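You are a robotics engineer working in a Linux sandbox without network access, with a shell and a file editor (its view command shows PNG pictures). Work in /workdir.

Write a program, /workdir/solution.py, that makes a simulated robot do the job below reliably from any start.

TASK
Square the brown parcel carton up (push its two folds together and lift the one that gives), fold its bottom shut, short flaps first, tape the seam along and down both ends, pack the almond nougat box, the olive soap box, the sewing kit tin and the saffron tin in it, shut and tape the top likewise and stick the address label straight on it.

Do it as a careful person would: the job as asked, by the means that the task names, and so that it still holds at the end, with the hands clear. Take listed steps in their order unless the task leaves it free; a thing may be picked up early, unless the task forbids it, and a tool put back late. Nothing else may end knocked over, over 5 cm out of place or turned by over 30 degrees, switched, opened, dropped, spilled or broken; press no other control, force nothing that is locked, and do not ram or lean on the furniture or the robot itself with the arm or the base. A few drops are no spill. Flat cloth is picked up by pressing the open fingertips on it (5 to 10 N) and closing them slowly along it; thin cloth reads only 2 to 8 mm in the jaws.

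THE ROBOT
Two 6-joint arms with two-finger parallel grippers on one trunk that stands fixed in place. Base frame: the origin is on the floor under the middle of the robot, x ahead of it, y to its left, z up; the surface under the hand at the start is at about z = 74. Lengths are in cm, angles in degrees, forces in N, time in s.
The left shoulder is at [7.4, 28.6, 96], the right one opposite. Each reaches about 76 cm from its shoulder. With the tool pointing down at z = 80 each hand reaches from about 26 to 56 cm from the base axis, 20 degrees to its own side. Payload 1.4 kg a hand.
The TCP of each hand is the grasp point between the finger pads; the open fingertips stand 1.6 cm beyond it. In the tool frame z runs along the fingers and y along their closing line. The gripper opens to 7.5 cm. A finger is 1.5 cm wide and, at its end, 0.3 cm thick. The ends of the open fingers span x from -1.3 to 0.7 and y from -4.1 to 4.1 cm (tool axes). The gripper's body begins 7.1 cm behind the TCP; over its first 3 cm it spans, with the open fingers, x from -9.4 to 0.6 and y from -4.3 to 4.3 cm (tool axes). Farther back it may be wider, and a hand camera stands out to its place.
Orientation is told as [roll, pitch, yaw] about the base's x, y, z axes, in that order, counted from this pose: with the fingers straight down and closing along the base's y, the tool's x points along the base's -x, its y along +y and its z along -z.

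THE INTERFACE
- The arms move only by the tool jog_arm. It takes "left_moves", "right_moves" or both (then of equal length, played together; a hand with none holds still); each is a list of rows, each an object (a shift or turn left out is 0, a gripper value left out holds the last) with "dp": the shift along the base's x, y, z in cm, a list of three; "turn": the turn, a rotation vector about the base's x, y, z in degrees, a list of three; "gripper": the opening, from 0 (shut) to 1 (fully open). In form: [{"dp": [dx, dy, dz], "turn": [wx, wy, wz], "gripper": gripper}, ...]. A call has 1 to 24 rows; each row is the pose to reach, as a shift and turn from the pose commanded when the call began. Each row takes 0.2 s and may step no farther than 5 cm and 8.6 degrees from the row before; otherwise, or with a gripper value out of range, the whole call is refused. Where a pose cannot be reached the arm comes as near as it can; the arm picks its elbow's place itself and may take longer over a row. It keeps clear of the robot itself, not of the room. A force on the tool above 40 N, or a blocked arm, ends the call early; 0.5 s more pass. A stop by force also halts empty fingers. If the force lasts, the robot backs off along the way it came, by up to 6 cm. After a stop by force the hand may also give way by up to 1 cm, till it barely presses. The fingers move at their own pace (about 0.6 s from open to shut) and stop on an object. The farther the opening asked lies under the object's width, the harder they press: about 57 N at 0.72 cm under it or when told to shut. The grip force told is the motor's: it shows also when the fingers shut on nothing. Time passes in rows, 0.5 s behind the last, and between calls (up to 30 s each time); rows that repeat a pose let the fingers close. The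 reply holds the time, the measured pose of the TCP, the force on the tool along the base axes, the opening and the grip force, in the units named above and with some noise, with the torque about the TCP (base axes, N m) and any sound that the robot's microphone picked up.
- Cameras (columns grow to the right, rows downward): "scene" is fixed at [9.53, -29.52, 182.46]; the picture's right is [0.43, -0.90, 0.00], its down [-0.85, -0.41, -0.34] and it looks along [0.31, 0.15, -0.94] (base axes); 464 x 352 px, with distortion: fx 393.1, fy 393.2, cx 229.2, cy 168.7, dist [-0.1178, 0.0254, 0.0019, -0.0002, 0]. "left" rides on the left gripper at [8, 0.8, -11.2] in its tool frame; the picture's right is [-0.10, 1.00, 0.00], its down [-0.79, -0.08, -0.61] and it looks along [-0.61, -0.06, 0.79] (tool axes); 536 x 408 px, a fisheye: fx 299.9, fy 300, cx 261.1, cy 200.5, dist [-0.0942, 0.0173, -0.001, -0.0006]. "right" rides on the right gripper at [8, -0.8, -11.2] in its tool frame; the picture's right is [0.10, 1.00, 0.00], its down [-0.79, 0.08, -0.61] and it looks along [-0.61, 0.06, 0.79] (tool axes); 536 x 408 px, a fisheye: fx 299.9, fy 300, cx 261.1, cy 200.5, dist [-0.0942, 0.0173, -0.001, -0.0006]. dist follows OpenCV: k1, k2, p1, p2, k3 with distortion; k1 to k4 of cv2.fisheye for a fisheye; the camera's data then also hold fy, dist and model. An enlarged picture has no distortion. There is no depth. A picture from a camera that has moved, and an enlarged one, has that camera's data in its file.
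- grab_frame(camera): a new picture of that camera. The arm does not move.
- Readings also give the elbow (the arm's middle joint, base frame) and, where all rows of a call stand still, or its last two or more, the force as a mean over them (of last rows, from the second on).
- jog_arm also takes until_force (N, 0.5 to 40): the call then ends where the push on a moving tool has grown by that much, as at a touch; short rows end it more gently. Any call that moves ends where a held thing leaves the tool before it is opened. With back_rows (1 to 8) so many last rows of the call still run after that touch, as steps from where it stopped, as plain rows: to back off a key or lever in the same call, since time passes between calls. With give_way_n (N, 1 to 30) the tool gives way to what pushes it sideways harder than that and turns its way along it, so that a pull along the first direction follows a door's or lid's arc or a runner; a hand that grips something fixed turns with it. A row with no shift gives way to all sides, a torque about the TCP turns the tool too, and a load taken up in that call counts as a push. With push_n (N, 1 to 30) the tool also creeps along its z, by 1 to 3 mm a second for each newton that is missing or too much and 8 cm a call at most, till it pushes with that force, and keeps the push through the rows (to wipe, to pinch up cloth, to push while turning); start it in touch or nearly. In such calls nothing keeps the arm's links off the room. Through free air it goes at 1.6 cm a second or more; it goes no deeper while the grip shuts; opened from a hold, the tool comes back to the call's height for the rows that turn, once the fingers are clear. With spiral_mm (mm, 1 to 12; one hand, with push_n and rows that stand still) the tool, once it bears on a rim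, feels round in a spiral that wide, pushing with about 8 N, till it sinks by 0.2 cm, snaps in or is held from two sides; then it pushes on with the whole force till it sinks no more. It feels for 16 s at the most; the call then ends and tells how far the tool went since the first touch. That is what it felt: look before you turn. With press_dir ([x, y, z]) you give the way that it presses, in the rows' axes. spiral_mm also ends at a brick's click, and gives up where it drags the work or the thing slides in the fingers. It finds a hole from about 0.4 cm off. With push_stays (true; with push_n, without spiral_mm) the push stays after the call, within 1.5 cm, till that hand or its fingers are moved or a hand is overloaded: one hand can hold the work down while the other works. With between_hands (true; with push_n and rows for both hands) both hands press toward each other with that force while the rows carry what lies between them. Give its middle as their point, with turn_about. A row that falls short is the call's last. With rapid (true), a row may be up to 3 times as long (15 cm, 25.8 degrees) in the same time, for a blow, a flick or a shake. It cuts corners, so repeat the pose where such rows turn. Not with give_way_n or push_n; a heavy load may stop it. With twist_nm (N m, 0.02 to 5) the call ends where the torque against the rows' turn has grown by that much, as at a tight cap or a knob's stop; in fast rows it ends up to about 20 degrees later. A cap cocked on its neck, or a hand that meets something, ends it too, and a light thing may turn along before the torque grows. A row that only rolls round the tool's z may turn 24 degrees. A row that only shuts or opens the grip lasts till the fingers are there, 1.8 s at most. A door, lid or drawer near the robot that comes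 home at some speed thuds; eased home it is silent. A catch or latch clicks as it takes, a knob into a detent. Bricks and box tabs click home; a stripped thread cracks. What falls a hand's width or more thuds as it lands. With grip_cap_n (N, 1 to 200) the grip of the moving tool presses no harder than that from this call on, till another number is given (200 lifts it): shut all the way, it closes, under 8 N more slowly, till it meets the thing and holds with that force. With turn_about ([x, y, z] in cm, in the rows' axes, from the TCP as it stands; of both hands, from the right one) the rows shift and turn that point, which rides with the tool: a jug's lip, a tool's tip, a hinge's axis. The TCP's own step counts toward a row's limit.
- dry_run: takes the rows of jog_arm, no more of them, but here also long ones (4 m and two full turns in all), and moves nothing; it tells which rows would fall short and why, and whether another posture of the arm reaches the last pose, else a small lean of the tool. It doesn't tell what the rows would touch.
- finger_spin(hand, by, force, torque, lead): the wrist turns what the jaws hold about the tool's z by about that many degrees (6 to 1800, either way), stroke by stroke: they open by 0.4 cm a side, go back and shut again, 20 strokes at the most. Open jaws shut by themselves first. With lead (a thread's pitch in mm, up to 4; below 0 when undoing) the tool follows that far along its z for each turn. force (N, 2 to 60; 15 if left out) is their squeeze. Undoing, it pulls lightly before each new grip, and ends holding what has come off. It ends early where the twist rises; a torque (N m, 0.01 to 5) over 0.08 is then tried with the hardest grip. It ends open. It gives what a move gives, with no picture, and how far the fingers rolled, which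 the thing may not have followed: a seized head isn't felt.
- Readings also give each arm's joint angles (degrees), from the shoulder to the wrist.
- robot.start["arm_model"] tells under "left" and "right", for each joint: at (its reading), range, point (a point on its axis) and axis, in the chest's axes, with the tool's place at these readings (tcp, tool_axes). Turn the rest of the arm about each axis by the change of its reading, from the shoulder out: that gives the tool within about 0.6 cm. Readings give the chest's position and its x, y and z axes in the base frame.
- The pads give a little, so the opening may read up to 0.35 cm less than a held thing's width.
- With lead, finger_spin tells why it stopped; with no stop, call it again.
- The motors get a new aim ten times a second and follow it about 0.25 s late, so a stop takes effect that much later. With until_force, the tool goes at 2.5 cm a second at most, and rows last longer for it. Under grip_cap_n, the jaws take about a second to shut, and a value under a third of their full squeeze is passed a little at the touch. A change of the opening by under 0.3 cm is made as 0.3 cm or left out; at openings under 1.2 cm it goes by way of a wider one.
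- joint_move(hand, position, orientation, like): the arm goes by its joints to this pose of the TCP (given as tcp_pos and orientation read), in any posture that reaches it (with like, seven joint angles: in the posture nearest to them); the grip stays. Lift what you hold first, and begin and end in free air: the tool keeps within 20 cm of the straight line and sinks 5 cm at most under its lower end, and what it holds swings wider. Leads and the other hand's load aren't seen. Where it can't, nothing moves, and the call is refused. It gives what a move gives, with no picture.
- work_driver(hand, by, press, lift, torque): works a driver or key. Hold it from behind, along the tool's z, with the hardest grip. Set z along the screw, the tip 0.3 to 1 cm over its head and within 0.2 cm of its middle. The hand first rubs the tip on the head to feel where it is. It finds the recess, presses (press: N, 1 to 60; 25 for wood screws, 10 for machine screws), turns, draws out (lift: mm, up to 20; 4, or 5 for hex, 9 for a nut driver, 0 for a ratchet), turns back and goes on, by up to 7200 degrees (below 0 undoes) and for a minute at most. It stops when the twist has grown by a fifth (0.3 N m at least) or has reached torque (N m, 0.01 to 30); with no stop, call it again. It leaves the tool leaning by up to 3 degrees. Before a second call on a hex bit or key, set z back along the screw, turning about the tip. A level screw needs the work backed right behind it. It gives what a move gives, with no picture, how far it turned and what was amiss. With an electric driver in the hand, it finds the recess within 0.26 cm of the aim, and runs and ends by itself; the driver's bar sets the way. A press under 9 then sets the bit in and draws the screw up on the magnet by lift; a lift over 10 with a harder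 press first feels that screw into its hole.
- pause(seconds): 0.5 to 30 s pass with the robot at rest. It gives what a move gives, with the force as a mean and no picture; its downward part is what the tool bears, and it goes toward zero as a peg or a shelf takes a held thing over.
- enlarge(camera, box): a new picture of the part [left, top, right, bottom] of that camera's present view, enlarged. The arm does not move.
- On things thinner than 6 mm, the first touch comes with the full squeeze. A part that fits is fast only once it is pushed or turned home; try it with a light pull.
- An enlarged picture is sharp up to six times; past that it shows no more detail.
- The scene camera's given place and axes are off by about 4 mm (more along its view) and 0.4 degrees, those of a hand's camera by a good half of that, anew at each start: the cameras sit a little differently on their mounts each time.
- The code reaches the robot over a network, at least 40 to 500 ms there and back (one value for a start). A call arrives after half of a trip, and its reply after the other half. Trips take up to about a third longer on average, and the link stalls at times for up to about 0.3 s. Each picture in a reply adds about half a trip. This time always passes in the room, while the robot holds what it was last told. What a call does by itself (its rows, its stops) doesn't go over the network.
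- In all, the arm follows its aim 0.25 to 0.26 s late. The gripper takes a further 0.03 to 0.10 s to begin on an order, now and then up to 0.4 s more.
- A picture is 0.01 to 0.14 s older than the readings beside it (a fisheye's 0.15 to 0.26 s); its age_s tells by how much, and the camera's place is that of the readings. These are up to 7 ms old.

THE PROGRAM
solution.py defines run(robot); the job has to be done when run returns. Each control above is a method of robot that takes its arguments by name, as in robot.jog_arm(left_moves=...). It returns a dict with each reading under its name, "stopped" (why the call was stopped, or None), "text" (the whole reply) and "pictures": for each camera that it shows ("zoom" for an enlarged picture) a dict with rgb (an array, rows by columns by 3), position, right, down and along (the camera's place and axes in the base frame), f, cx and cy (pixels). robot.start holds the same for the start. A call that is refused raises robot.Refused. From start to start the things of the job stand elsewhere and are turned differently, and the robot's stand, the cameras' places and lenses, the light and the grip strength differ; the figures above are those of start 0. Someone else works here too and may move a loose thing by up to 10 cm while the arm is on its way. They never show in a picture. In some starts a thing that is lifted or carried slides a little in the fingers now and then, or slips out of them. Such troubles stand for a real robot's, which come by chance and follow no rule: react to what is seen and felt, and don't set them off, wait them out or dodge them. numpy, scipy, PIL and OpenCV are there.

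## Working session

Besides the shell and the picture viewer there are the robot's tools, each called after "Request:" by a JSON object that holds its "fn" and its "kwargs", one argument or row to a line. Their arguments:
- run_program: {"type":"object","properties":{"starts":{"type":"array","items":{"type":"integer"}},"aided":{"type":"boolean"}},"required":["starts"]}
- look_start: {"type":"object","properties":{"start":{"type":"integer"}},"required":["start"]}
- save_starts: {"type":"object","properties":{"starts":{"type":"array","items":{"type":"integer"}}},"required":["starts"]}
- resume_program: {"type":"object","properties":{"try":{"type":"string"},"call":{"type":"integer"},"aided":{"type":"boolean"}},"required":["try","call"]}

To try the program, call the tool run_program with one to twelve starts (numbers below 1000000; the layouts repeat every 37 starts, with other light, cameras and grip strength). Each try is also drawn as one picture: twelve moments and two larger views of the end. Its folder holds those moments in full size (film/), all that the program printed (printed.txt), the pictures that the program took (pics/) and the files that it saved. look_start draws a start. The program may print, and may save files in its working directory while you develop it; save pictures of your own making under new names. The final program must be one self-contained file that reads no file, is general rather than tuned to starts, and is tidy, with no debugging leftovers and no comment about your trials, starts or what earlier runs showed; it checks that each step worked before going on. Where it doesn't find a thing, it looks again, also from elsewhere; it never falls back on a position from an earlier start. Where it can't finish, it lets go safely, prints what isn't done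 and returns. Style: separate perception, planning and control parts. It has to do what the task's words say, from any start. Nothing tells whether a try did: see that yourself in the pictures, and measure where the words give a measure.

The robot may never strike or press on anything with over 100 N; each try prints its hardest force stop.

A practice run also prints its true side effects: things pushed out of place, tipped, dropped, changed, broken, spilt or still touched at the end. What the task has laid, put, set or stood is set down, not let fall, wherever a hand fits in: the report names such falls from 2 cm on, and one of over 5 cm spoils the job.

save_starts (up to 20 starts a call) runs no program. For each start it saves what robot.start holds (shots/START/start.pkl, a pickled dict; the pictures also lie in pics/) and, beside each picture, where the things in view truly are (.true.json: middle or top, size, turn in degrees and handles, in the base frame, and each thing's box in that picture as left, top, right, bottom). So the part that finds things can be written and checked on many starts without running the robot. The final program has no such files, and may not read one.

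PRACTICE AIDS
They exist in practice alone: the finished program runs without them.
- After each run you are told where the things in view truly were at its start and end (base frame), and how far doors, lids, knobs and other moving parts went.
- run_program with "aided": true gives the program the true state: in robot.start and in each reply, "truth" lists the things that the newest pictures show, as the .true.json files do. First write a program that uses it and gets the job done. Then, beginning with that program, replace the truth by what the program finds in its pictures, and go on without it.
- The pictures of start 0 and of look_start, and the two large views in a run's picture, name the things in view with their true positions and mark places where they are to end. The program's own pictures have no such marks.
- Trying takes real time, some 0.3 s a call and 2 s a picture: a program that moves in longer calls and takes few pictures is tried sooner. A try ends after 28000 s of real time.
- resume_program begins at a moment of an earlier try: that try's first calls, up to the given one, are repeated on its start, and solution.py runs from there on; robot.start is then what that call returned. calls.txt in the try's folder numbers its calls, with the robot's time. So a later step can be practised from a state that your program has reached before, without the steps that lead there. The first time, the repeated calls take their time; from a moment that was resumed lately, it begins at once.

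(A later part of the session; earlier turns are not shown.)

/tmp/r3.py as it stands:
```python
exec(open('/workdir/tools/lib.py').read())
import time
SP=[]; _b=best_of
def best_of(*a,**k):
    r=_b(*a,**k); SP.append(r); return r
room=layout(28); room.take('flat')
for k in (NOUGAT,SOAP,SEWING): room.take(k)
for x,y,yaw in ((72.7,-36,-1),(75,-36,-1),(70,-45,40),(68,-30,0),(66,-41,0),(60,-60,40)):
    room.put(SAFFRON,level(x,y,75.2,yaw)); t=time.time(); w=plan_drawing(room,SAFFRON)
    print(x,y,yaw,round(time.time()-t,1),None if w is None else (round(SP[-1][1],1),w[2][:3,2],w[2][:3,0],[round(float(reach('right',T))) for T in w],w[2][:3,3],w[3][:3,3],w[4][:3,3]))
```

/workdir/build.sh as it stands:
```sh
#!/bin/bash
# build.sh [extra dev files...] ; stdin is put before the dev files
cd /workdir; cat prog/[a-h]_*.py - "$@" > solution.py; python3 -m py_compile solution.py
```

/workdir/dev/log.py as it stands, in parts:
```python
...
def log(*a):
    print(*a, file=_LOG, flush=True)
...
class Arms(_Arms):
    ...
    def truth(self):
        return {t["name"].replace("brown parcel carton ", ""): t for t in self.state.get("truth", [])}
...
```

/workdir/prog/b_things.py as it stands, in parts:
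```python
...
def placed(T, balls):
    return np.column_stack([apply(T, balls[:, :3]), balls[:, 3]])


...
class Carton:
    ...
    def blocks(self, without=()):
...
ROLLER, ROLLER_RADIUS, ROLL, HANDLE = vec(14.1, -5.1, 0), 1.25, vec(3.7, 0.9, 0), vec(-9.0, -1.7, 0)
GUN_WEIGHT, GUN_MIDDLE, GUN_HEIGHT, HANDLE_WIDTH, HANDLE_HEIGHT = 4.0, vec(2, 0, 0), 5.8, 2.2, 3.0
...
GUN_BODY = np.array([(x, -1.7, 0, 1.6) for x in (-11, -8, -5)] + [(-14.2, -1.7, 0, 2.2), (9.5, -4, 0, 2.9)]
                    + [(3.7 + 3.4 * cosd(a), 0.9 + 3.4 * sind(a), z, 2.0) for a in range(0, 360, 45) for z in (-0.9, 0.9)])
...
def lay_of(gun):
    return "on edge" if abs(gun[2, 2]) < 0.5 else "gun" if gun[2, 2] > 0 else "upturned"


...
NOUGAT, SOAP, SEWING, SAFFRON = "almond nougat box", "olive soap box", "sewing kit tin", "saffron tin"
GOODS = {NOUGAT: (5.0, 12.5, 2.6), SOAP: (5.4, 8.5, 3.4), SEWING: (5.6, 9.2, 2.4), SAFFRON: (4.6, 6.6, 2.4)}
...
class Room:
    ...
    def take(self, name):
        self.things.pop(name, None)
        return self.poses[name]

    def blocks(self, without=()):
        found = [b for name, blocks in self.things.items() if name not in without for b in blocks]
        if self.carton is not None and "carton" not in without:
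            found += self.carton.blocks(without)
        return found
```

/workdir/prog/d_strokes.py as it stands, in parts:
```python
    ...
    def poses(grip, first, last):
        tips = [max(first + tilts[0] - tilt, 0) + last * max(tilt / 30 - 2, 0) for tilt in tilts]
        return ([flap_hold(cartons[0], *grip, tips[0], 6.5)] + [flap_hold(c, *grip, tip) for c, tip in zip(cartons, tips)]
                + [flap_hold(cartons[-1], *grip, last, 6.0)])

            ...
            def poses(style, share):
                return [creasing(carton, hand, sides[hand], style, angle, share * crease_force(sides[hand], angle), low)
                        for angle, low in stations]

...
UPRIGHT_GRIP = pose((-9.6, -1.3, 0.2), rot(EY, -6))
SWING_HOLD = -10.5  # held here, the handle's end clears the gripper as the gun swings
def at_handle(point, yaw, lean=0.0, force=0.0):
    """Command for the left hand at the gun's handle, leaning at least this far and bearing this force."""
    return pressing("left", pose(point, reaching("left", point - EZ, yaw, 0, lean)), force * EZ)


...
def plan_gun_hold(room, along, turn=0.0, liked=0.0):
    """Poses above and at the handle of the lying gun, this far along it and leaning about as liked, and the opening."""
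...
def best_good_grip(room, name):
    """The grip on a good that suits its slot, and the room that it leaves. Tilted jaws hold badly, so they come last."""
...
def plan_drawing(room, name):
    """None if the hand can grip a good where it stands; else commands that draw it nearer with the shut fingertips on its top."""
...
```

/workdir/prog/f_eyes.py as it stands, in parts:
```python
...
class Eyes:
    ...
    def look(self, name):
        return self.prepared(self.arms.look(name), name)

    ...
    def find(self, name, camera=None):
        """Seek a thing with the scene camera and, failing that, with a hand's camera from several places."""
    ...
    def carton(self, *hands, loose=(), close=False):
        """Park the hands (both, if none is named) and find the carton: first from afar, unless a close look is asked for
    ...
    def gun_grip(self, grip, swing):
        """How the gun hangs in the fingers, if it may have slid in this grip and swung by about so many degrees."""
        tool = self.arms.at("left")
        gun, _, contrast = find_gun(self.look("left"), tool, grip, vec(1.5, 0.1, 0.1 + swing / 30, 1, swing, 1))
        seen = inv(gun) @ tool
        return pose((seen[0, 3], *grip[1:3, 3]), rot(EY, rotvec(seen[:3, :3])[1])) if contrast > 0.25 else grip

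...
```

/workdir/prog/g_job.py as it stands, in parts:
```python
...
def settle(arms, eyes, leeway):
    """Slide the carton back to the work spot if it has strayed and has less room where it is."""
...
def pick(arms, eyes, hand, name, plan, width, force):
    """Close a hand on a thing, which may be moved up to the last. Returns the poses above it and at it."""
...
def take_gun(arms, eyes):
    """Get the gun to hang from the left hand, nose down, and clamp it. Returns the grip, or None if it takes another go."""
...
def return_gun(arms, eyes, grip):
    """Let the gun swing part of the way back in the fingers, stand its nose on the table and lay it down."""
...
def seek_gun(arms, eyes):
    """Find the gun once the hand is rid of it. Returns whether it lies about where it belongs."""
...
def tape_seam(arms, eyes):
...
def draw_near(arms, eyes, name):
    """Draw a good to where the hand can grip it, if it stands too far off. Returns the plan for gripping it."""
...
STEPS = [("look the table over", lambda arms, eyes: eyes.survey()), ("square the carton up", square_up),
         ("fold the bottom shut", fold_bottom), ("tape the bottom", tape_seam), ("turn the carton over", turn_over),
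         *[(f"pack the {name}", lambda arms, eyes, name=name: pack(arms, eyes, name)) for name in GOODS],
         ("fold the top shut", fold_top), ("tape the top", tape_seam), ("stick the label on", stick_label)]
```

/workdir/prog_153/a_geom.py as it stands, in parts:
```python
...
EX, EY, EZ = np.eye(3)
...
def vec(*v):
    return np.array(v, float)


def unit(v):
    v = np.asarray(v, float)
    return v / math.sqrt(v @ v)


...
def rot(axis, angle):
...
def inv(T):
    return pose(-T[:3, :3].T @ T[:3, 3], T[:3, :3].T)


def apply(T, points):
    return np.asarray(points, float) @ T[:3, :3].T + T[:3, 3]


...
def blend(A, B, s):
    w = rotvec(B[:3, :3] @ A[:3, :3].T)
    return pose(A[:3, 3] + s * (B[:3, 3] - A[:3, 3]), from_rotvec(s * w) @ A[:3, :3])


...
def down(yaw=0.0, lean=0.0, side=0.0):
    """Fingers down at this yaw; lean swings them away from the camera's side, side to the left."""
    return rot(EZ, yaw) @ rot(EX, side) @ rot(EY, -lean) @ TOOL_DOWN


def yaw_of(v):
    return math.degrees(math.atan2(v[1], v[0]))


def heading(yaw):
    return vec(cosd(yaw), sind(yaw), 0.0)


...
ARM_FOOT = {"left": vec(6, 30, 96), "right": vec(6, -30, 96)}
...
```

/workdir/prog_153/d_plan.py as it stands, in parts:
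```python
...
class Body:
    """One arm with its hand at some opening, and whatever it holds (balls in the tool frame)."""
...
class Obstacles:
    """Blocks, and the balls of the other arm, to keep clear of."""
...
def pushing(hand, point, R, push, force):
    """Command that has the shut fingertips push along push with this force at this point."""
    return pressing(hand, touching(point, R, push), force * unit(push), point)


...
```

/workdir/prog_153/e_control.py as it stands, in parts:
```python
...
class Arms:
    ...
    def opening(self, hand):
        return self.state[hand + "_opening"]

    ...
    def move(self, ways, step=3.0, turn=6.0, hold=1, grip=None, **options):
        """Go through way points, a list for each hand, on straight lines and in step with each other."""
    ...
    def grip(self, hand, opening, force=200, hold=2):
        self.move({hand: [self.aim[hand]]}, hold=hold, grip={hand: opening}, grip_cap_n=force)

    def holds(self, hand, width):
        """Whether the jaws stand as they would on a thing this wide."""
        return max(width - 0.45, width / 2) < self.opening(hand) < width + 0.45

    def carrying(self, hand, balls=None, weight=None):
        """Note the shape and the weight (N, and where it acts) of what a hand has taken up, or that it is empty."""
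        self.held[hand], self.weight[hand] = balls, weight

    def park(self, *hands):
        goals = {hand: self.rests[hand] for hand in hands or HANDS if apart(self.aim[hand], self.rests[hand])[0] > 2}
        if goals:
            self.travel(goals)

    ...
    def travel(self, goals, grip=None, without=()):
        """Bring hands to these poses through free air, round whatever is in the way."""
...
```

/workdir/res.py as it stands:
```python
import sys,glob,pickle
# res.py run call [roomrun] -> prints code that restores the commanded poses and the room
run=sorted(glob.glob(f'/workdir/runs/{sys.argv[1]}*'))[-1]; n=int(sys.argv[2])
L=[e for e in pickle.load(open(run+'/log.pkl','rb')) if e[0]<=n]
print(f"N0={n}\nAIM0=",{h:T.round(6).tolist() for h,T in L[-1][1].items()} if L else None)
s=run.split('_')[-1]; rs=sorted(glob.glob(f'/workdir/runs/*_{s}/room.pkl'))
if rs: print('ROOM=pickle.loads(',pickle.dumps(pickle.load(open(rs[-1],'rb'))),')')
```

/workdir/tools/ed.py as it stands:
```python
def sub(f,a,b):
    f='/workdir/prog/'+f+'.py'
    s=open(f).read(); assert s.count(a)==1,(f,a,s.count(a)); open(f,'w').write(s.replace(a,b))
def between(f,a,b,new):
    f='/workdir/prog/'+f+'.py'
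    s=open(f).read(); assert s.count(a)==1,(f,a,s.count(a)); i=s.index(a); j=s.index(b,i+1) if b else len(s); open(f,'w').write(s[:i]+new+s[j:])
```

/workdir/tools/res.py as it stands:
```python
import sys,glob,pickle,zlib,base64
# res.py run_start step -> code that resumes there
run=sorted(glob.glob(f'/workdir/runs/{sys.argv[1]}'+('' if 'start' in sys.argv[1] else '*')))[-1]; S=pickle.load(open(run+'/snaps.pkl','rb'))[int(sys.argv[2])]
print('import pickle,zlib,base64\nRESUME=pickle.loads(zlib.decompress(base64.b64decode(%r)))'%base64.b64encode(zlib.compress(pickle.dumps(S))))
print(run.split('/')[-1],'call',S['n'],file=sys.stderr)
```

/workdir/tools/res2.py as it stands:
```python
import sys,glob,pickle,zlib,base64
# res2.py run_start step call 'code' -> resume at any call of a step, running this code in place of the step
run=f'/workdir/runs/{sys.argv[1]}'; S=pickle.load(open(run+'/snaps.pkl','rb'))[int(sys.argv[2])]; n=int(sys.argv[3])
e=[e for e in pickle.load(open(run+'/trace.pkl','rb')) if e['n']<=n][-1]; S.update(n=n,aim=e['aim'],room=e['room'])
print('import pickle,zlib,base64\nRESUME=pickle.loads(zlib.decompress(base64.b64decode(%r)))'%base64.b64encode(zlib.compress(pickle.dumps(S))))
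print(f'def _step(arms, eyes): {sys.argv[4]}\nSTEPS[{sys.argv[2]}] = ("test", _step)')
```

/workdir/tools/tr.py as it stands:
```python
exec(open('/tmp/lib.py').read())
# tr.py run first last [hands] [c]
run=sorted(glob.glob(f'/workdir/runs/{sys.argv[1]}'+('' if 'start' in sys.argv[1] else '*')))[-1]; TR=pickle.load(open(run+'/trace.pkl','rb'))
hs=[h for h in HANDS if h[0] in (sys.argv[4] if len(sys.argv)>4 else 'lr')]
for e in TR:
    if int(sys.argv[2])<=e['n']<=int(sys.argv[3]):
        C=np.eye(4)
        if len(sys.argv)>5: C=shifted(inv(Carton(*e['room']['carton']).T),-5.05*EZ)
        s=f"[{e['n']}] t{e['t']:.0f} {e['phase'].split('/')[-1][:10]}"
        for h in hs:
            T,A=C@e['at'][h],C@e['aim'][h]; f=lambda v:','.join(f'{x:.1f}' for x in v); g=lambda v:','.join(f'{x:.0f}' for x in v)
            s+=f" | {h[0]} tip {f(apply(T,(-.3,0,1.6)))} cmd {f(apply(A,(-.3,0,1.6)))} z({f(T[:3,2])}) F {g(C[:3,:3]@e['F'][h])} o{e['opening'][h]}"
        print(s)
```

Request:
{"fn": "resume_program", "kwargs": {
  "try": "153_start28",
  "call": 59,
  "aided": true
}}

```text
start 28: the program ran to its end; ended at 179 s after 18 calls; force stops 0; side effects: none; picture: runs/154_start28/film.png
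truly, at the start (base frame, cm): almond nougat box middle [48.8, -41.1, 75.3], turned 76.0 degrees; brown parcel carton inside top [41.5, 2.6, 82.8], turned -87.0 degrees; olive soap box middle [38.5, -30.3, 75.7], turned -84.0 degrees; sewing kit tin middle [56.1, -31.6, 75.2], turned -85.0 degrees; saffron tin middle [64.6, -41.2, 75.2], turned 179.0 degrees; address label middle [56.8, 42.1, 81.5], turned -70.0 degrees; brown parcel carton left bottom flap middle [36.8, 5.8, 74.9], turned to 0.0 degrees (shut 90.0, open 0.0); brown parcel carton front bottom flap middle [36.6, 2.3, 74.2], turned to 0.0 degrees (shut 90.0, open 0.0); drawer front panel middle [43.3, -70.0, 77.6], turned -90.0 degrees; brown parcel carton left wall middle [45.8, 6.4, 74.9], turned to 2.0 degrees (shut 90.0, open 0.0); softener insert middle [47.5, -53.6, 75.9], turned -87.0 degrees; brown parcel carton left top flap middle [54.8, 6.9, 74.9], turned to 0.0 degrees (shut 90.0, open 0.0); brown parcel carton back bottom flap middle [37.6, -14.7, 75.2], turned to 0.0 degrees (shut 90.0, open 0.0); brown parcel carton front top flap middle [55.4, 3.4, 74.2], turned to 0.0 degrees (shut 90.0, open 0.0); liquid detergent gate middle [60.0, -54.0, 76.8], turned -85.0 degrees; brown parcel carton back wall middle [47.0, -14.1, 75.2], turned to 178.0 degrees (shut 90.0, open 0.0)
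truly, at the end (base frame, cm): almond nougat box middle [48.8, -41.1, 75.3], turned 76.0 degrees; brown parcel carton inside top [41.5, 2.6, 82.8], turned -87.0 degrees; olive soap box middle [38.5, -30.3, 75.7], turned -84.0 degrees; sewing kit tin middle [56.1, -31.6, 75.2], turned -85.0 degrees; saffron tin middle [63.6, -40.3, 75.2], turned -151.0 degrees; address label middle [56.8, 42.1, 81.5], turned -70.0 degrees; brown parcel carton left bottom flap middle [36.8, 5.8, 74.9], turned to 0.0 degrees (shut 90.0, open 0.0); softener insert middle [47.5, -53.6, 75.9], turned -87.0 degrees; drawer front panel middle [43.3, -70.0, 77.6], turned -90.0 degrees
truly, parts that move: brown parcel carton left bottom flap turns from 90 (shut) to 0 (open) degrees: 0 at the start, 0 to 0 on the way, 0 at the end; brown parcel carton front bottom flap turns from 90 (shut) to 0 (open) degrees: 0 at the start, 0 to 0 on the way, 0 at the end; brown parcel carton left wall turns from 90 (shut) to 0 (open) degrees: 2 at the start, 2 to 2 on the way, 2 at the end; brown parcel carton left top flap turns from 90 (shut) to 0 (open) degrees: 0 at the start, 0 to 0 on the way, 0 at the end; brown parcel carton back bottom flap turns from 90 (shut) to 0 (open) degrees: 0 at the start, 0 to 0 on the way, 0 at the end; brown parcel carton front top flap turns from 90 (shut) to 0 (open) degrees: 0 at the start, 0 to 0 on the way, 0 at the end; brown parcel carton back wall turns from 90 (shut) to 0 (open) degrees: 178 at the start, 178 to 178 on the way, 178 at the end; brown parcel carton right wall turns from 90 (shut) to 0 (open) degrees: 2 at the start, 2 to 2 on the way, 2 at the end
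```

```bash
cd /workdir; cat runs/154_start28/log.txt | cut -c1-200; python3 tools/tr.py 154_start28 0 999 r 2>&1 | cut -c1-130
```

```text
== 1 test [59] t130
  [64] find tin [63.6, -40.6] 2 err [0.2, -0.3, 0.0] -1
  [66] close_look tin [63.9, -41.1] 4 err [0.5, -0.8, 0.0] 1
  [68] close_look tin [63.9, -41.5] 4 err [0.4, -1.2, 0.0] 2
opening 4.59
{'name': 'saffron tin', 'centre': [63.2, -40.3, 81.0], 'size': [4.6, 6.6, 2.4], 'yaw': -151.0, 'tilt': 1, 'foot_top_z': [79.8, 82.3]}
  [76] find tin [63.7, -40.6] 28 err [0.1, -0.3, 0.0] -0
== done [76] t178
[60] t135 travel | r tip 65.2,-41.6,85.1 cmd 65.4,-41.5,85.2 z(0.8,-0.1,-0.6) F -2,0,0 o0.0
[62] t146 _step | r tip 65.4,-41.4,84.7 cmd 65.4,-41.5,85.2 z(0.8,-0.1,-0.6) F 2,0,-0 o0.0
[63] t150 travel | r tip 18.8,-51.1,104.7 cmd 18.6,-50.9,104.8 z(0.3,-0.4,-0.9) F 0,-0,-1 o0.0
[65] t156 travel | r tip 64.0,-41.6,81.7 cmd 64.1,-41.6,81.4 z(0.3,-0.5,-0.8) F -0,0,0 o7.38
[67] t160 pick | r tip 64.6,-42.0,75.5 cmd 64.4,-42.1,74.9 z(0.3,-0.5,-0.8) F 1,1,1 o7.38
[69] t165 pick | r tip 64.5,-42.1,74.9 cmd 64.4,-42.1,74.9 z(0.3,-0.5,-0.8) F 3,0,0 o4.59
[70] t167 _step | r tip 64.0,-42.1,80.5 cmd 64.4,-42.1,81.4 z(0.3,-0.5,-0.8) F -12,1,-2 o4.59
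[72] t169 _step | r tip 64.5,-42.0,75.1 cmd 64.4,-42.1,74.9 z(0.3,-0.5,-0.8) F -1,1,0 o4.59
[73] t171 _step | r tip 64.5,-42.1,75.1 cmd 64.4,-42.1,74.9 z(0.3,-0.5,-0.8) F 1,-0,1 o6.97
[74] t173 _step | r tip 64.3,-42.1,80.7 cmd 64.4,-42.1,81.4 z(0.3,-0.5,-0.8) F -0,-0,-1 o6.97
[75] t178 travel | r tip 18.7,-51.1,105.0 cmd 18.6,-50.9,104.8 z(0.3,-0.4,-0.9) F 1,-1,1 o6.97
```

```bash
cd /workdir; export OMP_NUM_THREADS=1 OPENBLAS_NUM_THREADS=1; cat > /tmp/e5.py <<'EOF'
exec(open('/workdir/tools/ed.py').read())
between('d_strokes','def plan_drawing','# ------','''def plan_drawing(room, name):
    """None if the hand can grip a good where it stands; else commands that draw it nearer with the shut fingertips behind it."""
    good, half = room.poses[name], vec(*GOODS[name]) / 2
    away = (good[:3, 3] - ARM_FOOT["right"]) * (1, 1, 0)
    if np.linalg.norm(away) < 54 or best_good_grip(room, name)[1] > -0.8:
        return None
    face = max((sign * half[k] * good[:3, k] for k in (0, 1) for sign in (1, -1)), key=lambda face: unit(face) @ away)

    def drawing(R):
        return [pushing("right", good[:3, 3] + face + beyond * unit(face) + (half[2] + up) * EZ, R, -EZ, force)
                for beyond, up, force in ((-9, 8, 0), (2.2, 3, 0), (2.2, -1.4, 0), (1, -1.4, 2.5), (-8, -1.4, 2.5), (-7, 5, 0))]

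    options = [(lean / 20 + abs(turn) / 120, rot(np.cross(unit(away), EZ), lean) @ down(yaw_of(away) + turn))
               for lean in range(20, 71, 5) for turn in (0, -45, 45, -90, 90)]
    obstacles = Obstacles(room.blocks((name, "leaflet")))
    return drawing(best_of(Body("right", tips=False), options, lambda R: [(T, obstacles) for T in drawing(R)[:3]], 1.0)[0])


''')
EOF
python3 /tmp/e5.py; python3 /tmp/r3.py
cat > /tmp/t_draw.py <<'EOF'
def _step(arms, eyes):
    room = arms.room; name = SAFFRON
    for goal in ((70, -37), (71, -40)):
        p = room.poses[name][:3, 3]; way = vec(*goal, p[2]) - p; R = rot(np.cross(heading(-8), EZ), 48) @ down(-8)
        w = [pushing("right", p - 4.5 * unit(way) + share * (way + 3.5 * unit(way)) + up * EZ, R, -EZ, 0) for share, up in ((0, 8), (0, 0), (1, 0), (0.8, 0), (0, 8))]
        arms.travel({"right": w[0]}, grip={"right": 0}); arms.move({"right": w[1:]}, step=1.2); arms.park(); eyes.find(name)
        above, at = pick(arms, eyes, "right", name, lambda: draw_near(arms, eyes, name), 4.6, 14)
        arms.move({"right": [above]}, step=1.5); log('opening', arms.opening('right')); arms.look('scene'); log(arms.truth().get(name))
        arms.move({"right": [at]}, step=1.5); arms.grip("right", 7); arms.move({"right": [above]}, step=1.5); arms.park(); eyes.find(name)
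STEPS[1] = ("test", _step)
LAST=1
EOF
(python3 tools/res.py 153_start28 1; cat /tmp/t_draw.py) | ./build.sh dev/log.py
```

```text
72.7 -36 -1 0.3 (1.2, array([ 0.82, -0.07, -0.57]), array([-0.34,  0.74, -0.58]), [69, 5, 5, 13, 59, 59], array([ 76.24, -36.32,  76.46]), array([ 73.46, -36.19,  73.68]), array([ 64.48, -36.01,  74.17]))
75 -36 -1 0.3 (np.float64(1.6), array([ 0.86, -0.08, -0.5 ]), array([0.09, 1.  , 0.  ]), [31, 10, 7, 15, 31, 31], array([ 78.28, -35.67,  76.04]), array([ 75.57, -35.52,  72.82]), array([ 66.61, -35.34,  73.36]))
70 -45 40 0.2 (2.0, array([ 0.69, -0.16, -0.71]), array([-0.23, -0.97,  0.  ]), [34, 8, 8, 14, 34, 33], array([ 72.54, -49.29,  76.31]), array([ 70.25, -47.92,  73.66]), array([ 64.49, -41.17,  74.09]))
68 -30 0 0.1 (2.1, array([ 0.71,  0.  , -0.71]), array([-0.71,  0.  , -0.71]), [69, 8, 10, 18, 67, 61], array([ 71.86, -30.  ,  76.63]), array([ 69.16, -30.  ,  74.48]), array([ 60.18, -30.  ,  74.9 ]))
66 -41 0 0.2 (np.float64(3.2), array([ 0.7 , -0.13, -0.71]), array([-0.7 ,  0.13, -0.71]), [72, 15, 16, 24, 68, 67], array([ 69.87, -40.89,  76.63]), array([ 67.19, -40.63,  74.53]), array([ 58.23, -40.59,  74.94]))
60 -60 40 0.0 None153_start28 call 59
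```

Request:
{"fn": "resume_program", "kwargs": {
  "try": "153_start28",
  "call": 59,
  "aided": true
}}

```text
start 28: the program ran to its end; ended at 257 s after 45 calls; force stops 0; side effects: none; picture: runs/155_start28/film.png
truly, at the start (base frame, cm): almond nougat box middle [48.8, -41.1, 75.3], turned 76.0 degrees; brown parcel carton inside top [41.5, 2.6, 82.8], turned -87.0 degrees; olive soap box middle [38.5, -30.3, 75.7], turned -84.0 degrees; sewing kit tin middle [56.1, -31.6, 75.2], turned -85.0 degrees; saffron tin middle [64.6, -41.2, 75.2], turned 179.0 degrees; address label middle [56.8, 42.1, 81.5], turned -70.0 degrees; brown parcel carton left bottom flap middle [36.8, 5.8, 74.9], turned to 0.0 degrees (shut 90.0, open 0.0); brown parcel carton front bottom flap middle [36.6, 2.3, 74.2], turned to 0.0 degrees (shut 90.0, open 0.0); drawer front panel middle [43.3, -70.0, 77.6], turned -90.0 degrees; brown parcel carton left wall middle [45.8, 6.4, 74.9], turned to 2.0 degrees (shut 90.0, open 0.0); softener insert middle [47.5, -53.6, 75.9], turned -87.0 degrees; brown parcel carton left top flap middle [54.8, 6.9, 74.9], turned to 0.0 degrees (shut 90.0, open 0.0); brown parcel carton back bottom flap middle [37.6, -14.7, 75.2], turned to 0.0 degrees (shut 90.0, open 0.0); brown parcel carton front top flap middle [55.4, 3.4, 74.2], turned to 0.0 degrees (shut 90.0, open 0.0); liquid detergent gate middle [60.0, -54.0, 76.8], turned -85.0 degrees; brown parcel carton back wall middle [47.0, -14.1, 75.2], turned to 178.0 degrees (shut 90.0, open 0.0)
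truly, at the end (base frame, cm): brown parcel carton middle [46.0, 2.9, 74.2], turned -87.0 degrees; almond nougat box middle [48.8, -41.1, 75.3], turned 76.0 degrees; brown parcel carton inside top [41.5, 2.6, 82.8], turned -87.0 degrees; olive soap box middle [38.5, -30.3, 75.7], turned -84.0 degrees; sewing kit tin middle [56.1, -31.6, 75.2], turned -85.0 degrees; saffron tin middle [62.7, -40.0, 75.2], turned -164.0 degrees; address label middle [56.8, 42.1, 81.5], turned -70.0 degrees; softener insert middle [47.5, -53.6, 75.9], turned -87.0 degrees; brown parcel carton left bottom flap middle [36.8, 5.8, 74.9], turned to 0.0 degrees (shut 90.0, open 0.0); drawer front panel middle [43.3, -70.0, 77.6], turned -90.0 degrees
truly, parts that move: brown parcel carton left bottom flap turns from 90 (shut) to 0 (open) degrees: 0 at the start, 0 to 0 on the way, 0 at the end; brown parcel carton front bottom flap turns from 90 (shut) to 0 (open) degrees: 0 at the start, 0 to 0 on the way, 0 at the end; brown parcel carton left wall turns from 90 (shut) to 0 (open) degrees: 2 at the start, 2 to 2 on the way, 2 at the end; brown parcel carton left top flap turns from 90 (shut) to 0 (open) degrees: 0 at the start, 0 to 0 on the way, 0 at the end; brown parcel carton back bottom flap turns from 90 (shut) to 0 (open) degrees: 0 at the start, 0 to 0 on the way, 0 at the end; brown parcel carton front top flap turns from 90 (shut) to 0 (open) degrees: 0 at the start, 0 to 0 on the way, 0 at the end; brown parcel carton back wall turns from 90 (shut) to 0 (open) degrees: 178 at the start, 178 to 178 on the way, 178 at the end; brown parcel carton right top flap turns from 90 (shut) to 0 (open) degrees: -0 at the start, -0 to -0 on the way, -0 at the end
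```

```bash
cd /workdir; cat runs/155_start28/log.txt | cut -c1-200; python3 tools/tr.py 155_start28 0 999 r 2>&1 | cut -c1-130
```

```text
== 1 test [59] t130
  [64] find tin [72.0, -36.8] 11 err [0.2, -0.2, 0.0] 1
  [69] find tin [62.1, -38.0] 11 err [0.2, -0.1, 0.0] 0
  [71] close_look tin [62.4, -38.8] 11 err [0.5, -0.9, 0.0] 0
  [73] close_look tin [62.5, -39.6] 12 err [0.6, -1.7, 0.0] 1
opening 4.56
{'name': 'saffron tin', 'centre': [61.9, -37.9, 81.0], 'size': [4.6, 6.6, 2.4], 'yaw': -168.0, 'tilt': 0, 'foot_top_z': [79.8, 82.2]}
  [81] find tin [62.2, -38.0] 12 err [0.1, -0.1, 0.0] 0
  [86] find tin [72.7, -38.0] 15 err [0.2, -0.2, 0.0] 0
  [91] find tin [62.5, -40.0] 18 err [0.0, -0.2, 0.0] 3
  [93] close_look tin [63.0, -40.6] 16 err [0.5, -0.8, 0.0] 1
  [95] close_look tin [63.3, -41.2] 15 err [0.8, -1.4, 0.0] -0
opening 4.56
{'name': 'saffron tin', 'centre': [60.0, -39.7, 79.3], 'size': [4.6, 6.6, 2.4], 'yaw': -165.0, 'tilt': 4, 'foot_top_z': [77.8, 80.7]}
  [103] find tin [62.8, -40.1] 14 err [0.1, -0.1, 0.0] -2
== done [103] t257
[60] t135 travel | r tip 61.9,-44.4,83.8 cmd 62.0,-44.5,83.9 z(0.7,-0.1,-0.7) F -2,0,0 o0.0
[62] t142 _step | r tip 62.2,-44.4,83.8 cmd 62.0,-44.5,83.9 z(0.7,-0.1,-0.7) F 2,0,-0 o0.0
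[63] t146 travel | r tip 18.9,-51.1,104.9 cmd 18.6,-50.9,104.8 z(0.3,-0.4,-0.9) F 2,-2,2 o0.0
[65] t151 travel | r tip 65.7,-38.8,85.1 cmd 65.9,-38.7,85.1 z(0.8,-0.1,-0.6) F 1,0,1 o0.0
[67] t160 draw_near | r tip 67.7,-38.3,81.4 cmd 67.9,-38.3,82.1 z(0.8,-0.1,-0.7) F -2,-0,-0 o0.0
[68] t165 travel | r tip 19.0,-50.9,104.8 cmd 18.6,-50.9,104.8 z(0.3,-0.4,-0.9) F 2,0,1 o0.0
[70] t171 travel | r tip 62.4,-39.2,81.9 cmd 62.3,-39.3,81.6 z(0.1,-0.7,-0.7) F 8,0,0 o7.47
[72] t175 pick | r tip 62.9,-39.8,75.5 cmd 62.7,-40.1,75.1 z(0.1,-0.7,-0.7) F 0,0,1 o7.47
[74] t180 pick | r tip 62.8,-39.9,75.3 cmd 62.7,-40.1,75.1 z(0.1,-0.7,-0.7) F 6,1,1 o4.56
[75] t182 _step | r tip 62.7,-40.0,81.2 cmd 62.7,-40.1,81.6 z(0.1,-0.7,-0.7) F -2,-0,-1 o4.56
[77] t184 _step | r tip 62.9,-39.9,75.5 cmd 62.7,-40.1,75.1 z(0.1,-0.7,-0.7) F 0,0,1 o4.56
[78] t186 _step | r tip 62.7,-39.9,75.3 cmd 62.7,-40.1,75.1 z(0.1,-0.7,-0.7) F -4,-1,1 o6.97
[79] t188 _step | r tip 62.7,-39.9,81.5 cmd 62.7,-40.1,81.6 z(0.1,-0.7,-0.7) F 2,0,-0 o6.97
[80] t193 travel | r tip 18.6,-50.9,104.9 cmd 18.6,-50.9,104.8 z(0.3,-0.4,-0.9) F 0,-2,1 o6.97
[82] t198 travel | r tip 58.2,-37.1,83.9 cmd 58.5,-37.1,83.9 z(0.7,-0.1,-0.7) F -1,0,0 o0.0
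[84] t206 _step | r tip 58.4,-37.1,83.5 cmd 58.5,-37.1,83.9 z(0.7,-0.1,-0.7) F 1,-1,-0 o0.0
[85] t210 travel | r tip 18.9,-51.2,104.5 cmd 18.6,-50.9,104.8 z(0.3,-0.4,-0.9) F 1,-0,0 o0.0
[87] t215 travel | r tip 66.2,-39.8,84.6 cmd 66.4,-39.8,84.6 z(0.7,-0.1,-0.7) F -1,-0,2 o0.0
[89] t223 draw_near | r tip 68.2,-39.3,80.9 cmd 68.3,-39.3,81.6 z(0.7,-0.1,-0.7) F -0,1,0 o0.0
[90] t228 travel | r tip 18.9,-51.0,104.8 cmd 18.6,-50.9,104.8 z(0.3,-0.4,-0.9) F 1,1,-2 o0.0
[92] t234 travel | r tip 62.7,-41.0,81.3 cmd 62.9,-41.1,81.4 z(0.2,-0.5,-0.8) F -8,-1,0 o7.5
[94] t239 pick | r tip 62.9,-41.4,74.9 cmd 63.3,-41.7,74.9 z(0.1,-0.5,-0.8) F 0,1,0 o7.5
[96] t243 pick | r tip 63.4,-41.5,74.9 cmd 63.3,-41.7,74.9 z(0.2,-0.5,-0.8) F 1,0,-0 o4.56
[97] t245 _step | r tip 61.7,-41.3,79.2 cmd 63.2,-41.7,81.3 z(0.1,-0.5,-0.8) F -9,2,-2 o4.56
[99] t247 _step | r tip 63.6,-41.7,74.9 cmd 63.3,-41.7,74.9 z(0.2,-0.6,-0.8) F 10,0,1 o4.56
[100] t249 _step | r tip 63.8,-41.7,75.1 cmd 63.3,-41.7,74.9 z(0.2,-0.6,-0.8) F -4,0,1 o6.97
[101] t251 _step | r tip 63.4,-41.7,81.9 cmd 63.2,-41.7,81.3 z(0.2,-0.6,-0.8) F -6,1,0 o6.97
[102] t257 travel | r tip 18.8,-50.8,104.7 cmd 18.6,-50.9,104.8 z(0.3,-0.4,-0.9) F 2,-1,1 o6.97
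```

```bash
cd /workdir; export OMP_NUM_THREADS=1 OPENBLAS_NUM_THREADS=1; cat > /tmp/t_drop.py <<'EOF'
def drop(arms, eyes, upto):
    room = arms.room
    at = pick(arms, eyes, "left", "gun", lambda: plan_gun_hold(room, SWING_HOLD), HANDLE_WIDTH, 15)[1]
    lay, first_lean = room.take("gun"), math.degrees(math.asin(np.hypot(*at[:2, 2])))
    first, last = vec(*at[:2, 3], yaw_of(lay[:3, 0])), vec(54, apply(room.gun_home, HANDLE)[1], yaw_of(room.gun_home[:3, 0]))
    way = []
    for share, z, lean, force in ((0, 82, 0, 2), (0.1, 91, 10, 2), (0.3, 99, 30, 3), (0.5, 106, 55, 4), (0.8, 111, 90, 4), (1, 116, 118, 4)):
        x, y, yaw = first + (share, share, min(1.6 * share, 1)) * (last - first)
        way.append(at_handle(vec(x, y, z), yaw, max(lean, first_lean), force))
    k = int(upto); way = way[:k] + [blend(way[k - 1], way[k], upto - k + 1e-3)]
    arms.move({"left": way}, step=1.5, turn=4); arms.grip("left", 5.5)
def recover(arms, eyes):
    for attempt in range(5):
        home = seek_gun(arms, eyes); log('   lay', lay_of(arms.room.poses['gun']), 'home', home)
        if home and lay_of(arms.room.poses['gun']) == 'gun': return
        grip = take_gun(arms, eyes)
        if grip is not None: return_gun(arms, eyes, grip)
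def _step(arms, eyes):
    room = arms.room; room.take("gun") if "gun" in room.things else None
    if room.gun_home is None: room.gun_home = room.poses['gun']
    arms.carrying("left", weight=(GUN_WEIGHT, np.zeros(3)))
    arms.grip("left", 0, 200, hold=3); assert arms.holds("left", HANDLE_WIDTH)
    grip = eyes.gun_grip(UPRIGHT_GRIP, 5)
    arms.carrying("left", placed(inv(grip), GUN_BODY), (GUN_WEIGHT, apply(inv(grip), GUN_MIDDLE)))
    return_gun(arms, eyes, grip); seek_gun(arms, eyes)
    for upto in DROPS:
        log('---- drop', upto); drop(arms, eyes, upto); recover(arms, eyes)
    eyes.carton(); settle(arms, eyes, 1.0); tape_seam(arms, eyes)
DROPS = (3.0, 3.5, 2.5, 4.2, 3.2)
STEPS[3] = ("test", _step)
LAST=3
ROLLREP=True
EOF
(python3 tools/res2.py 149_start28 3 165 pass; cat /tmp/t_drop.py) | ./build.sh dev/log.py
```

```text
(no output)
```

Request:
{"fn": "resume_program", "kwargs": {
  "try": "149_start28",
  "call": 165,
  "aided": true
}}

```text
start 28: the program ran to its end; ended at 523 s after 2 calls; force stops 0; side effects: none; picture: runs/156_start28/film.png
truly, at the start (base frame, cm): almond nougat box middle [48.8, -41.1, 75.3], turned 76.0 degrees; brown parcel carton inside top [41.5, 2.6, 82.8], turned -87.0 degrees; olive soap box middle [38.5, -30.3, 75.7], turned -84.0 degrees; sewing kit tin middle [56.1, -31.6, 75.2], turned -85.0 degrees; saffron tin middle [64.6, -41.2, 75.2], turned 179.0 degrees; address label middle [56.8, 42.1, 81.5], turned -70.0 degrees; brown parcel carton left bottom flap middle [36.8, 5.8, 74.9], turned to 0.0 degrees (shut 90.0, open 0.0); brown parcel carton front bottom flap middle [36.6, 2.3, 74.2], turned to 0.0 degrees (shut 90.0, open 0.0); drawer front panel middle [43.3, -70.0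, 77.6], turned -90.0 degrees; brown parcel carton left wall middle [45.8, 6.4, 74.9], turned to 2.0 degrees (shut 90.0, open 0.0); softener insert middle [47.5, -53.6, 75.9], turned -87.0 degrees; brown parcel carton left top flap middle [54.8, 6.9, 74.9], turned to 0.0 degrees (shut 90.0, open 0.0); brown parcel carton back bottom flap middle [37.6, -14.7, 75.2], turned to 0.0 degrees (shut 90.0, open 0.0); brown parcel carton front top flap middle [55.4, 3.4, 74.2], turned to 0.0 degrees (shut 90.0, open 0.0); liquid detergent gate middle [60.0, -54.0, 76.8], turned -85.0 degrees; brown parcel carton back wall middle [47.0, -14.1, 75.2], turned to 178.0 degrees (shut 90.0, open 0.0)
truly, at the end (base frame, cm): brown parcel carton middle [38.4, 9.4, 87.6], turned -137.0 degrees; almond nougat box middle [48.8, -41.1, 75.3], turned 76.0 degrees; brown parcel carton inside top [44.4, 3.0, 92.1], turned -137.0 degrees; olive soap box middle [38.5, -30.3, 75.7], turned -84.0 degrees; sewing kit tin middle [56.1, -31.6, 75.2], turned -85.0 degrees; saffron tin middle [64.6, -41.2, 75.2], turned 179.0 degrees; address label middle [56.8, 42.1, 81.5], turned -70.0 degrees; brown parcel carton left bottom flap middle [49.8, 8.3, 92.2], turned to 91.6 degrees (shut 90.0, open 0.0); brown parcel carton front bottom flap middle [40.8, 6.8, 95.3], turned to 53.1 degrees (shut 90.0, open 0.0); brown parcel carton left wall middle [53.0, 11.1, 87.6], turned to 87.7 degrees (shut 90.0, open 0.0); brown parcel carton back bottom flap middle [47.5, -1.2, 95.3], turned to 53.2 degrees (shut 90.0, open 0.0); brown parcel carton right bottom flap middle [38.5, -2.7, 91.6], turned to 99.0 degrees (shut 90.0, open 0.0); red tape gun middle [46.1, 29.7, 76.7], turned -33.0 degrees; brown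 parcel carton left top flap middle [53.0, 11.1, 78.7], turned to -0.0 degrees (shut 90.0, open 0.0); brown parcel carton back wall middle [49.8, -3.7, 87.6], turned to 92.3 degrees (shut 90.0, open 0.0); softener insert middle [47.5, -53.6, 75.9], turned -87.0 degrees
truly, parts that move: brown parcel carton left bottom flap turns from 90 (shut) to 0 (open) degrees: 0 at the start, -0.2 to 151.3 on the way, 91.6 at the end; brown parcel carton front bottom flap turns from 90 (shut) to 0 (open) degrees: 0 at the start, -1.5 to 90.3 on the way, 53.1 at the end; brown parcel carton left wall turns from 90 (shut) to 0 (open) degrees: 2 at the start, 2 to 135 on the way, 87.7 at the end; brown parcel carton left top flap turns from 90 (shut) to 0 (open) degrees: 0 at the start, 0 to 0 on the way, -0 at the end; brown parcel carton back bottom flap turns from 90 (shut) to 0 (open) degrees: 0 at the start, -4.5 to 90.5 on the way, 53.2 at the end; brown parcel carton front top flap turns from 90 (shut) to 0 (open) degrees: 0 at the start, -0.3 to 1.4 on the way, 0.1 at the end; brown parcel carton back wall turns from 90 (shut) to 0 (open) degrees: 178 at the start, 45 to 178 on the way, 92.3 at the end; brown parcel carton right wall turns from 90 (shut) to 0 (open) degrees: 2 at the start, 2 to 135 on the way, 87.7 at the end
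FAILED test AssertionError()
```

```bash
cd /workdir; cat runs/156_start28/log.txt | grep -v close_look | cut -c1-170
```

```text
== 3 test [165] t521
FAILED 166 AssertionError() _step:3048 < run:3238
```

```bash
cd /workdir; export OMP_NUM_THREADS=1 OPENBLAS_NUM_THREADS=1; python3 - <<'EOF'
s=open('/tmp/t_drop.py').read()
a=s.index('    arms.grip("left", 0, 200, hold=3); assert'); b=s.index('    for upto in DROPS')
s=s[:a]+'    recover(arms, eyes)\n'+s[b:]
open('/tmp/t_drop.py','w').write(s)
EOF
(python3 tools/res2.py 149_start28 3 165 pass; cat /tmp/t_drop.py) | ./build.sh dev/log.py
```

```text
(no output)
```

Request:
{"fn": "resume_program", "kwargs": {
  "try": "149_start28",
  "call": 165,
  "aided": true
}}

```text
start 28: the program ran to its end; ended at 1002 s after 197 calls; force stops 0; side effects: none; picture: runs/157_start28/film.png
truly, at the start (base frame, cm): almond nougat box middle [48.8, -41.1, 75.3], turned 76.0 degrees; brown parcel carton inside top [41.5, 2.6, 82.8], turned -87.0 degrees; olive soap box middle [38.5, -30.3, 75.7], turned -84.0 degrees; sewing kit tin middle [56.1, -31.6, 75.2], turned -85.0 degrees; saffron tin middle [64.6, -41.2, 75.2], turned 179.0 degrees; address label middle [56.8, 42.1, 81.5], turned -70.0 degrees; brown parcel carton left bottom flap middle [36.8, 5.8, 74.9], turned to 0.0 degrees (shut 90.0, open 0.0); brown parcel carton front bottom flap middle [36.6, 2.3, 74.2], turned to 0.0 degrees (shut 90.0, open 0.0); drawer front panel middle [43.3, -70.0, 77.6], turned -90.0 degrees; brown parcel carton left wall middle [45.8, 6.4, 74.9], turned to 2.0 degrees (shut 90.0, open 0.0); softener insert middle [47.5, -53.6, 75.9], turned -87.0 degrees; brown parcel carton left top flap middle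 [54.8, 6.9, 74.9], turned to 0.0 degrees (shut 90.0, open 0.0); brown parcel carton back bottom flap middle [37.6, -14.7, 75.2], turned to 0.0 degrees (shut 90.0, open 0.0); brown parcel carton front top flap middle [55.4, 3.4, 74.2], turned to 0.0 degrees (shut 90.0, open 0.0); liquid detergent gate middle [60.0, -54.0, 76.8], turned -85.0 degrees; brown parcel carton back wall middle [47.0, -14.1, 75.2], turned to 178.0 degrees (shut 90.0, open 0.0)
truly, at the end (base frame, cm): brown parcel carton middle [37.3, 8.5, 87.6], turned -135.0 degrees; almond nougat box middle [48.8, -41.1, 75.3], turned 76.0 degrees; brown parcel carton inside top [43.4, 2.3, 92.1], turned -135.0 degrees; olive soap box middle [38.5, -30.3, 75.7], turned -84.0 degrees; sewing kit tin middle [56.1, -31.6, 75.2], turned -85.0 degrees; saffron tin middle [64.6, -41.2, 75.2], turned 179.0 degrees; address label middle [56.8, 42.2, 81.5], turned -70.0 degrees; red tape gun middle [58.7, 30.4, 76.9], turned -32.0 degrees; label feeder middle [59.3, 43.1, 77.7], turned -70.0 degrees; brown parcel carton left wall middle [51.9, 10.6, 87.6], turned to 87.7 degrees (shut 90.0, open 0.0); brown parcel carton left top flap middle [51.8, 10.5, 78.7], turned to 1.5 degrees (shut 90.0, open 0.0); brown parcel carton left bottom flap middle [48.7, 7.7, 92.2], turned to 91.6 degrees (shut 90.0, open 0.0); brown parcel carton front top flap middle [37.3, 8.5, 78.3], turned to 0.1 degrees (shut 90.0, open 0.0); brown parcel carton front bottom flap middle [39.7, 6.0, 95.3], turned to 53.0 degrees (shut 90.0, open 0.0); brown parcel carton back bottom flap middle [46.6, -1.9, 95.3], turned to 53.1 degrees (shut 90.0, open 0.0); brown parcel carton back wall middle [49.0, -4.3, 87.6], turned to 92.3 degrees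 (shut 90.0, open 0.0)
truly, parts that move: brown parcel carton left bottom flap turns from 90 (shut) to 0 (open) degrees: 0 at the start, 0 to 91.6 on the way, 91.6 at the end; brown parcel carton front bottom flap turns from 90 (shut) to 0 (open) degrees: 0 at the start, 0 to 53.1 on the way, 53 at the end; brown parcel carton left wall turns from 90 (shut) to 0 (open) degrees: 2 at the start, 2 to 87.7 on the way, 87.7 at the end; brown parcel carton left top flap turns from 90 (shut) to 0 (open) degrees: 0 at the start, 0 to 1.5 on the way, 1.5 at the end; brown parcel carton back bottom flap turns from 90 (shut) to 0 (open) degrees: 0 at the start, 0 to 53.2 on the way, 53.1 at the end; brown parcel carton front top flap turns from 90 (shut) to 0 (open) degrees: 0 at the start, 0 to 0.1 on the way, 0.1 at the end; brown parcel carton back wall turns from 90 (shut) to 0 (open) degrees: 178 at the start, 92.3 to 178 on the way, 92.3 at the end; brown parcel carton right bottom flap turns from 90 (shut) to 0 (open) degrees: 99 at the start, 98.9 to 99 on the way, 98.9 at the end
FAILED test Failure('the gun does not come into the hand')
```

```bash
cd /workdir; cat runs/157_start28/log.txt | grep -v close_look | cut -c1-170
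```

```text
== 3 test [165] t521
  [169] find gun [46.7, 29.6] -33 err [0.6, -0.1, 0.2] 0
   lay upturned home False
  [181] find gun [42.9, 30.1] -45 err [0.5, 0.0, 0.2] 0
   lay upturned home False
  [195] gun_grip [-9.7, -1.3, 0.2] -14.1 true [-9.6, -1.5, -0.2] -13.3 roller err [-0.6, 0.2, -0.4]
  [202] gun_grip [-10.2, -1.3, 0.2] 34.4 true [-10.5, -1.5, -0.7] 35.9 roller err [-1.3, 0.1, 0.8]
  [205] gun_grip [-9.9, -1.3, 0.2] 38.7 true [-10.5, -1.5, -0.8] 41.9 roller err [-2.0, 0.0, 1.3]
  [213] find gun [53.4, 26.9] 0 no truth
   lay gun home True
---- drop 3.0
  [222] find gun [45.9, 28.9] -12 err [0.7, 0.2, 0.2] 1
   lay upturned home False
  [234] find gun [42.9, 30.0] -43 err [0.4, 0.0, 0.2] 0
   lay upturned home False
  [247] gun_grip [-9.7, -1.3, 0.2] -8.0 true [-9.6, -1.5, 0.0] -6.7 roller err [-0.6, 0.3, -0.4]
  [255] gun_grip [-10.2, -1.3, 0.2] 36.8 true [-10.5, -1.5, -0.5] 38.5 roller err [-1.2, 0.1, 0.7]
  [263] find gun [53.4, 26.7] 0 no truth
   lay gun home True
---- drop 3.5
  [272] find gun [43.3, 25.2] -12 err [0.3, -0.2, 0.2] 1
   lay on edge home False
  [284] find gun [52.6, 27.6] -70 err [0.4, -0.2, 0.0] 0
   lay gun home False
  [294] gun_grip [-10.3, -1.3, 0.2] -6.0 true [-10.1, -1.6, 0.0] -4.8 roller err [-0.5, 0.2, -0.4]
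  [302] gun_grip [-10.9, -1.3, 0.2] 34.7 true [-11.0, -1.5, -0.4] 37.7 roller err [-1.7, 0.2, 0.7]
  [305] gun_grip [-11.2, -1.3, 0.2] 44.0 true [-11.1, -1.5, -0.3] 45.7 roller err [-1.3, 0.1, 0.2]
  [313] find gun [53.1, 26.9] 1 no truth
   lay gun home True
---- drop 2.5
  [322] find gun [38.9, 25.2] 25 err [0.2, -0.1, 0.5] 3
   lay on edge home False
  [336] find gun [59.2, 30.3] -32 no truth
   lay gun home False
FAILED 361 Failure('the gun does not come into the hand') pick:2568 < swing_gun:2625 < take_gun:2653 < recover:3042 < _step:3050 < run:3235
```

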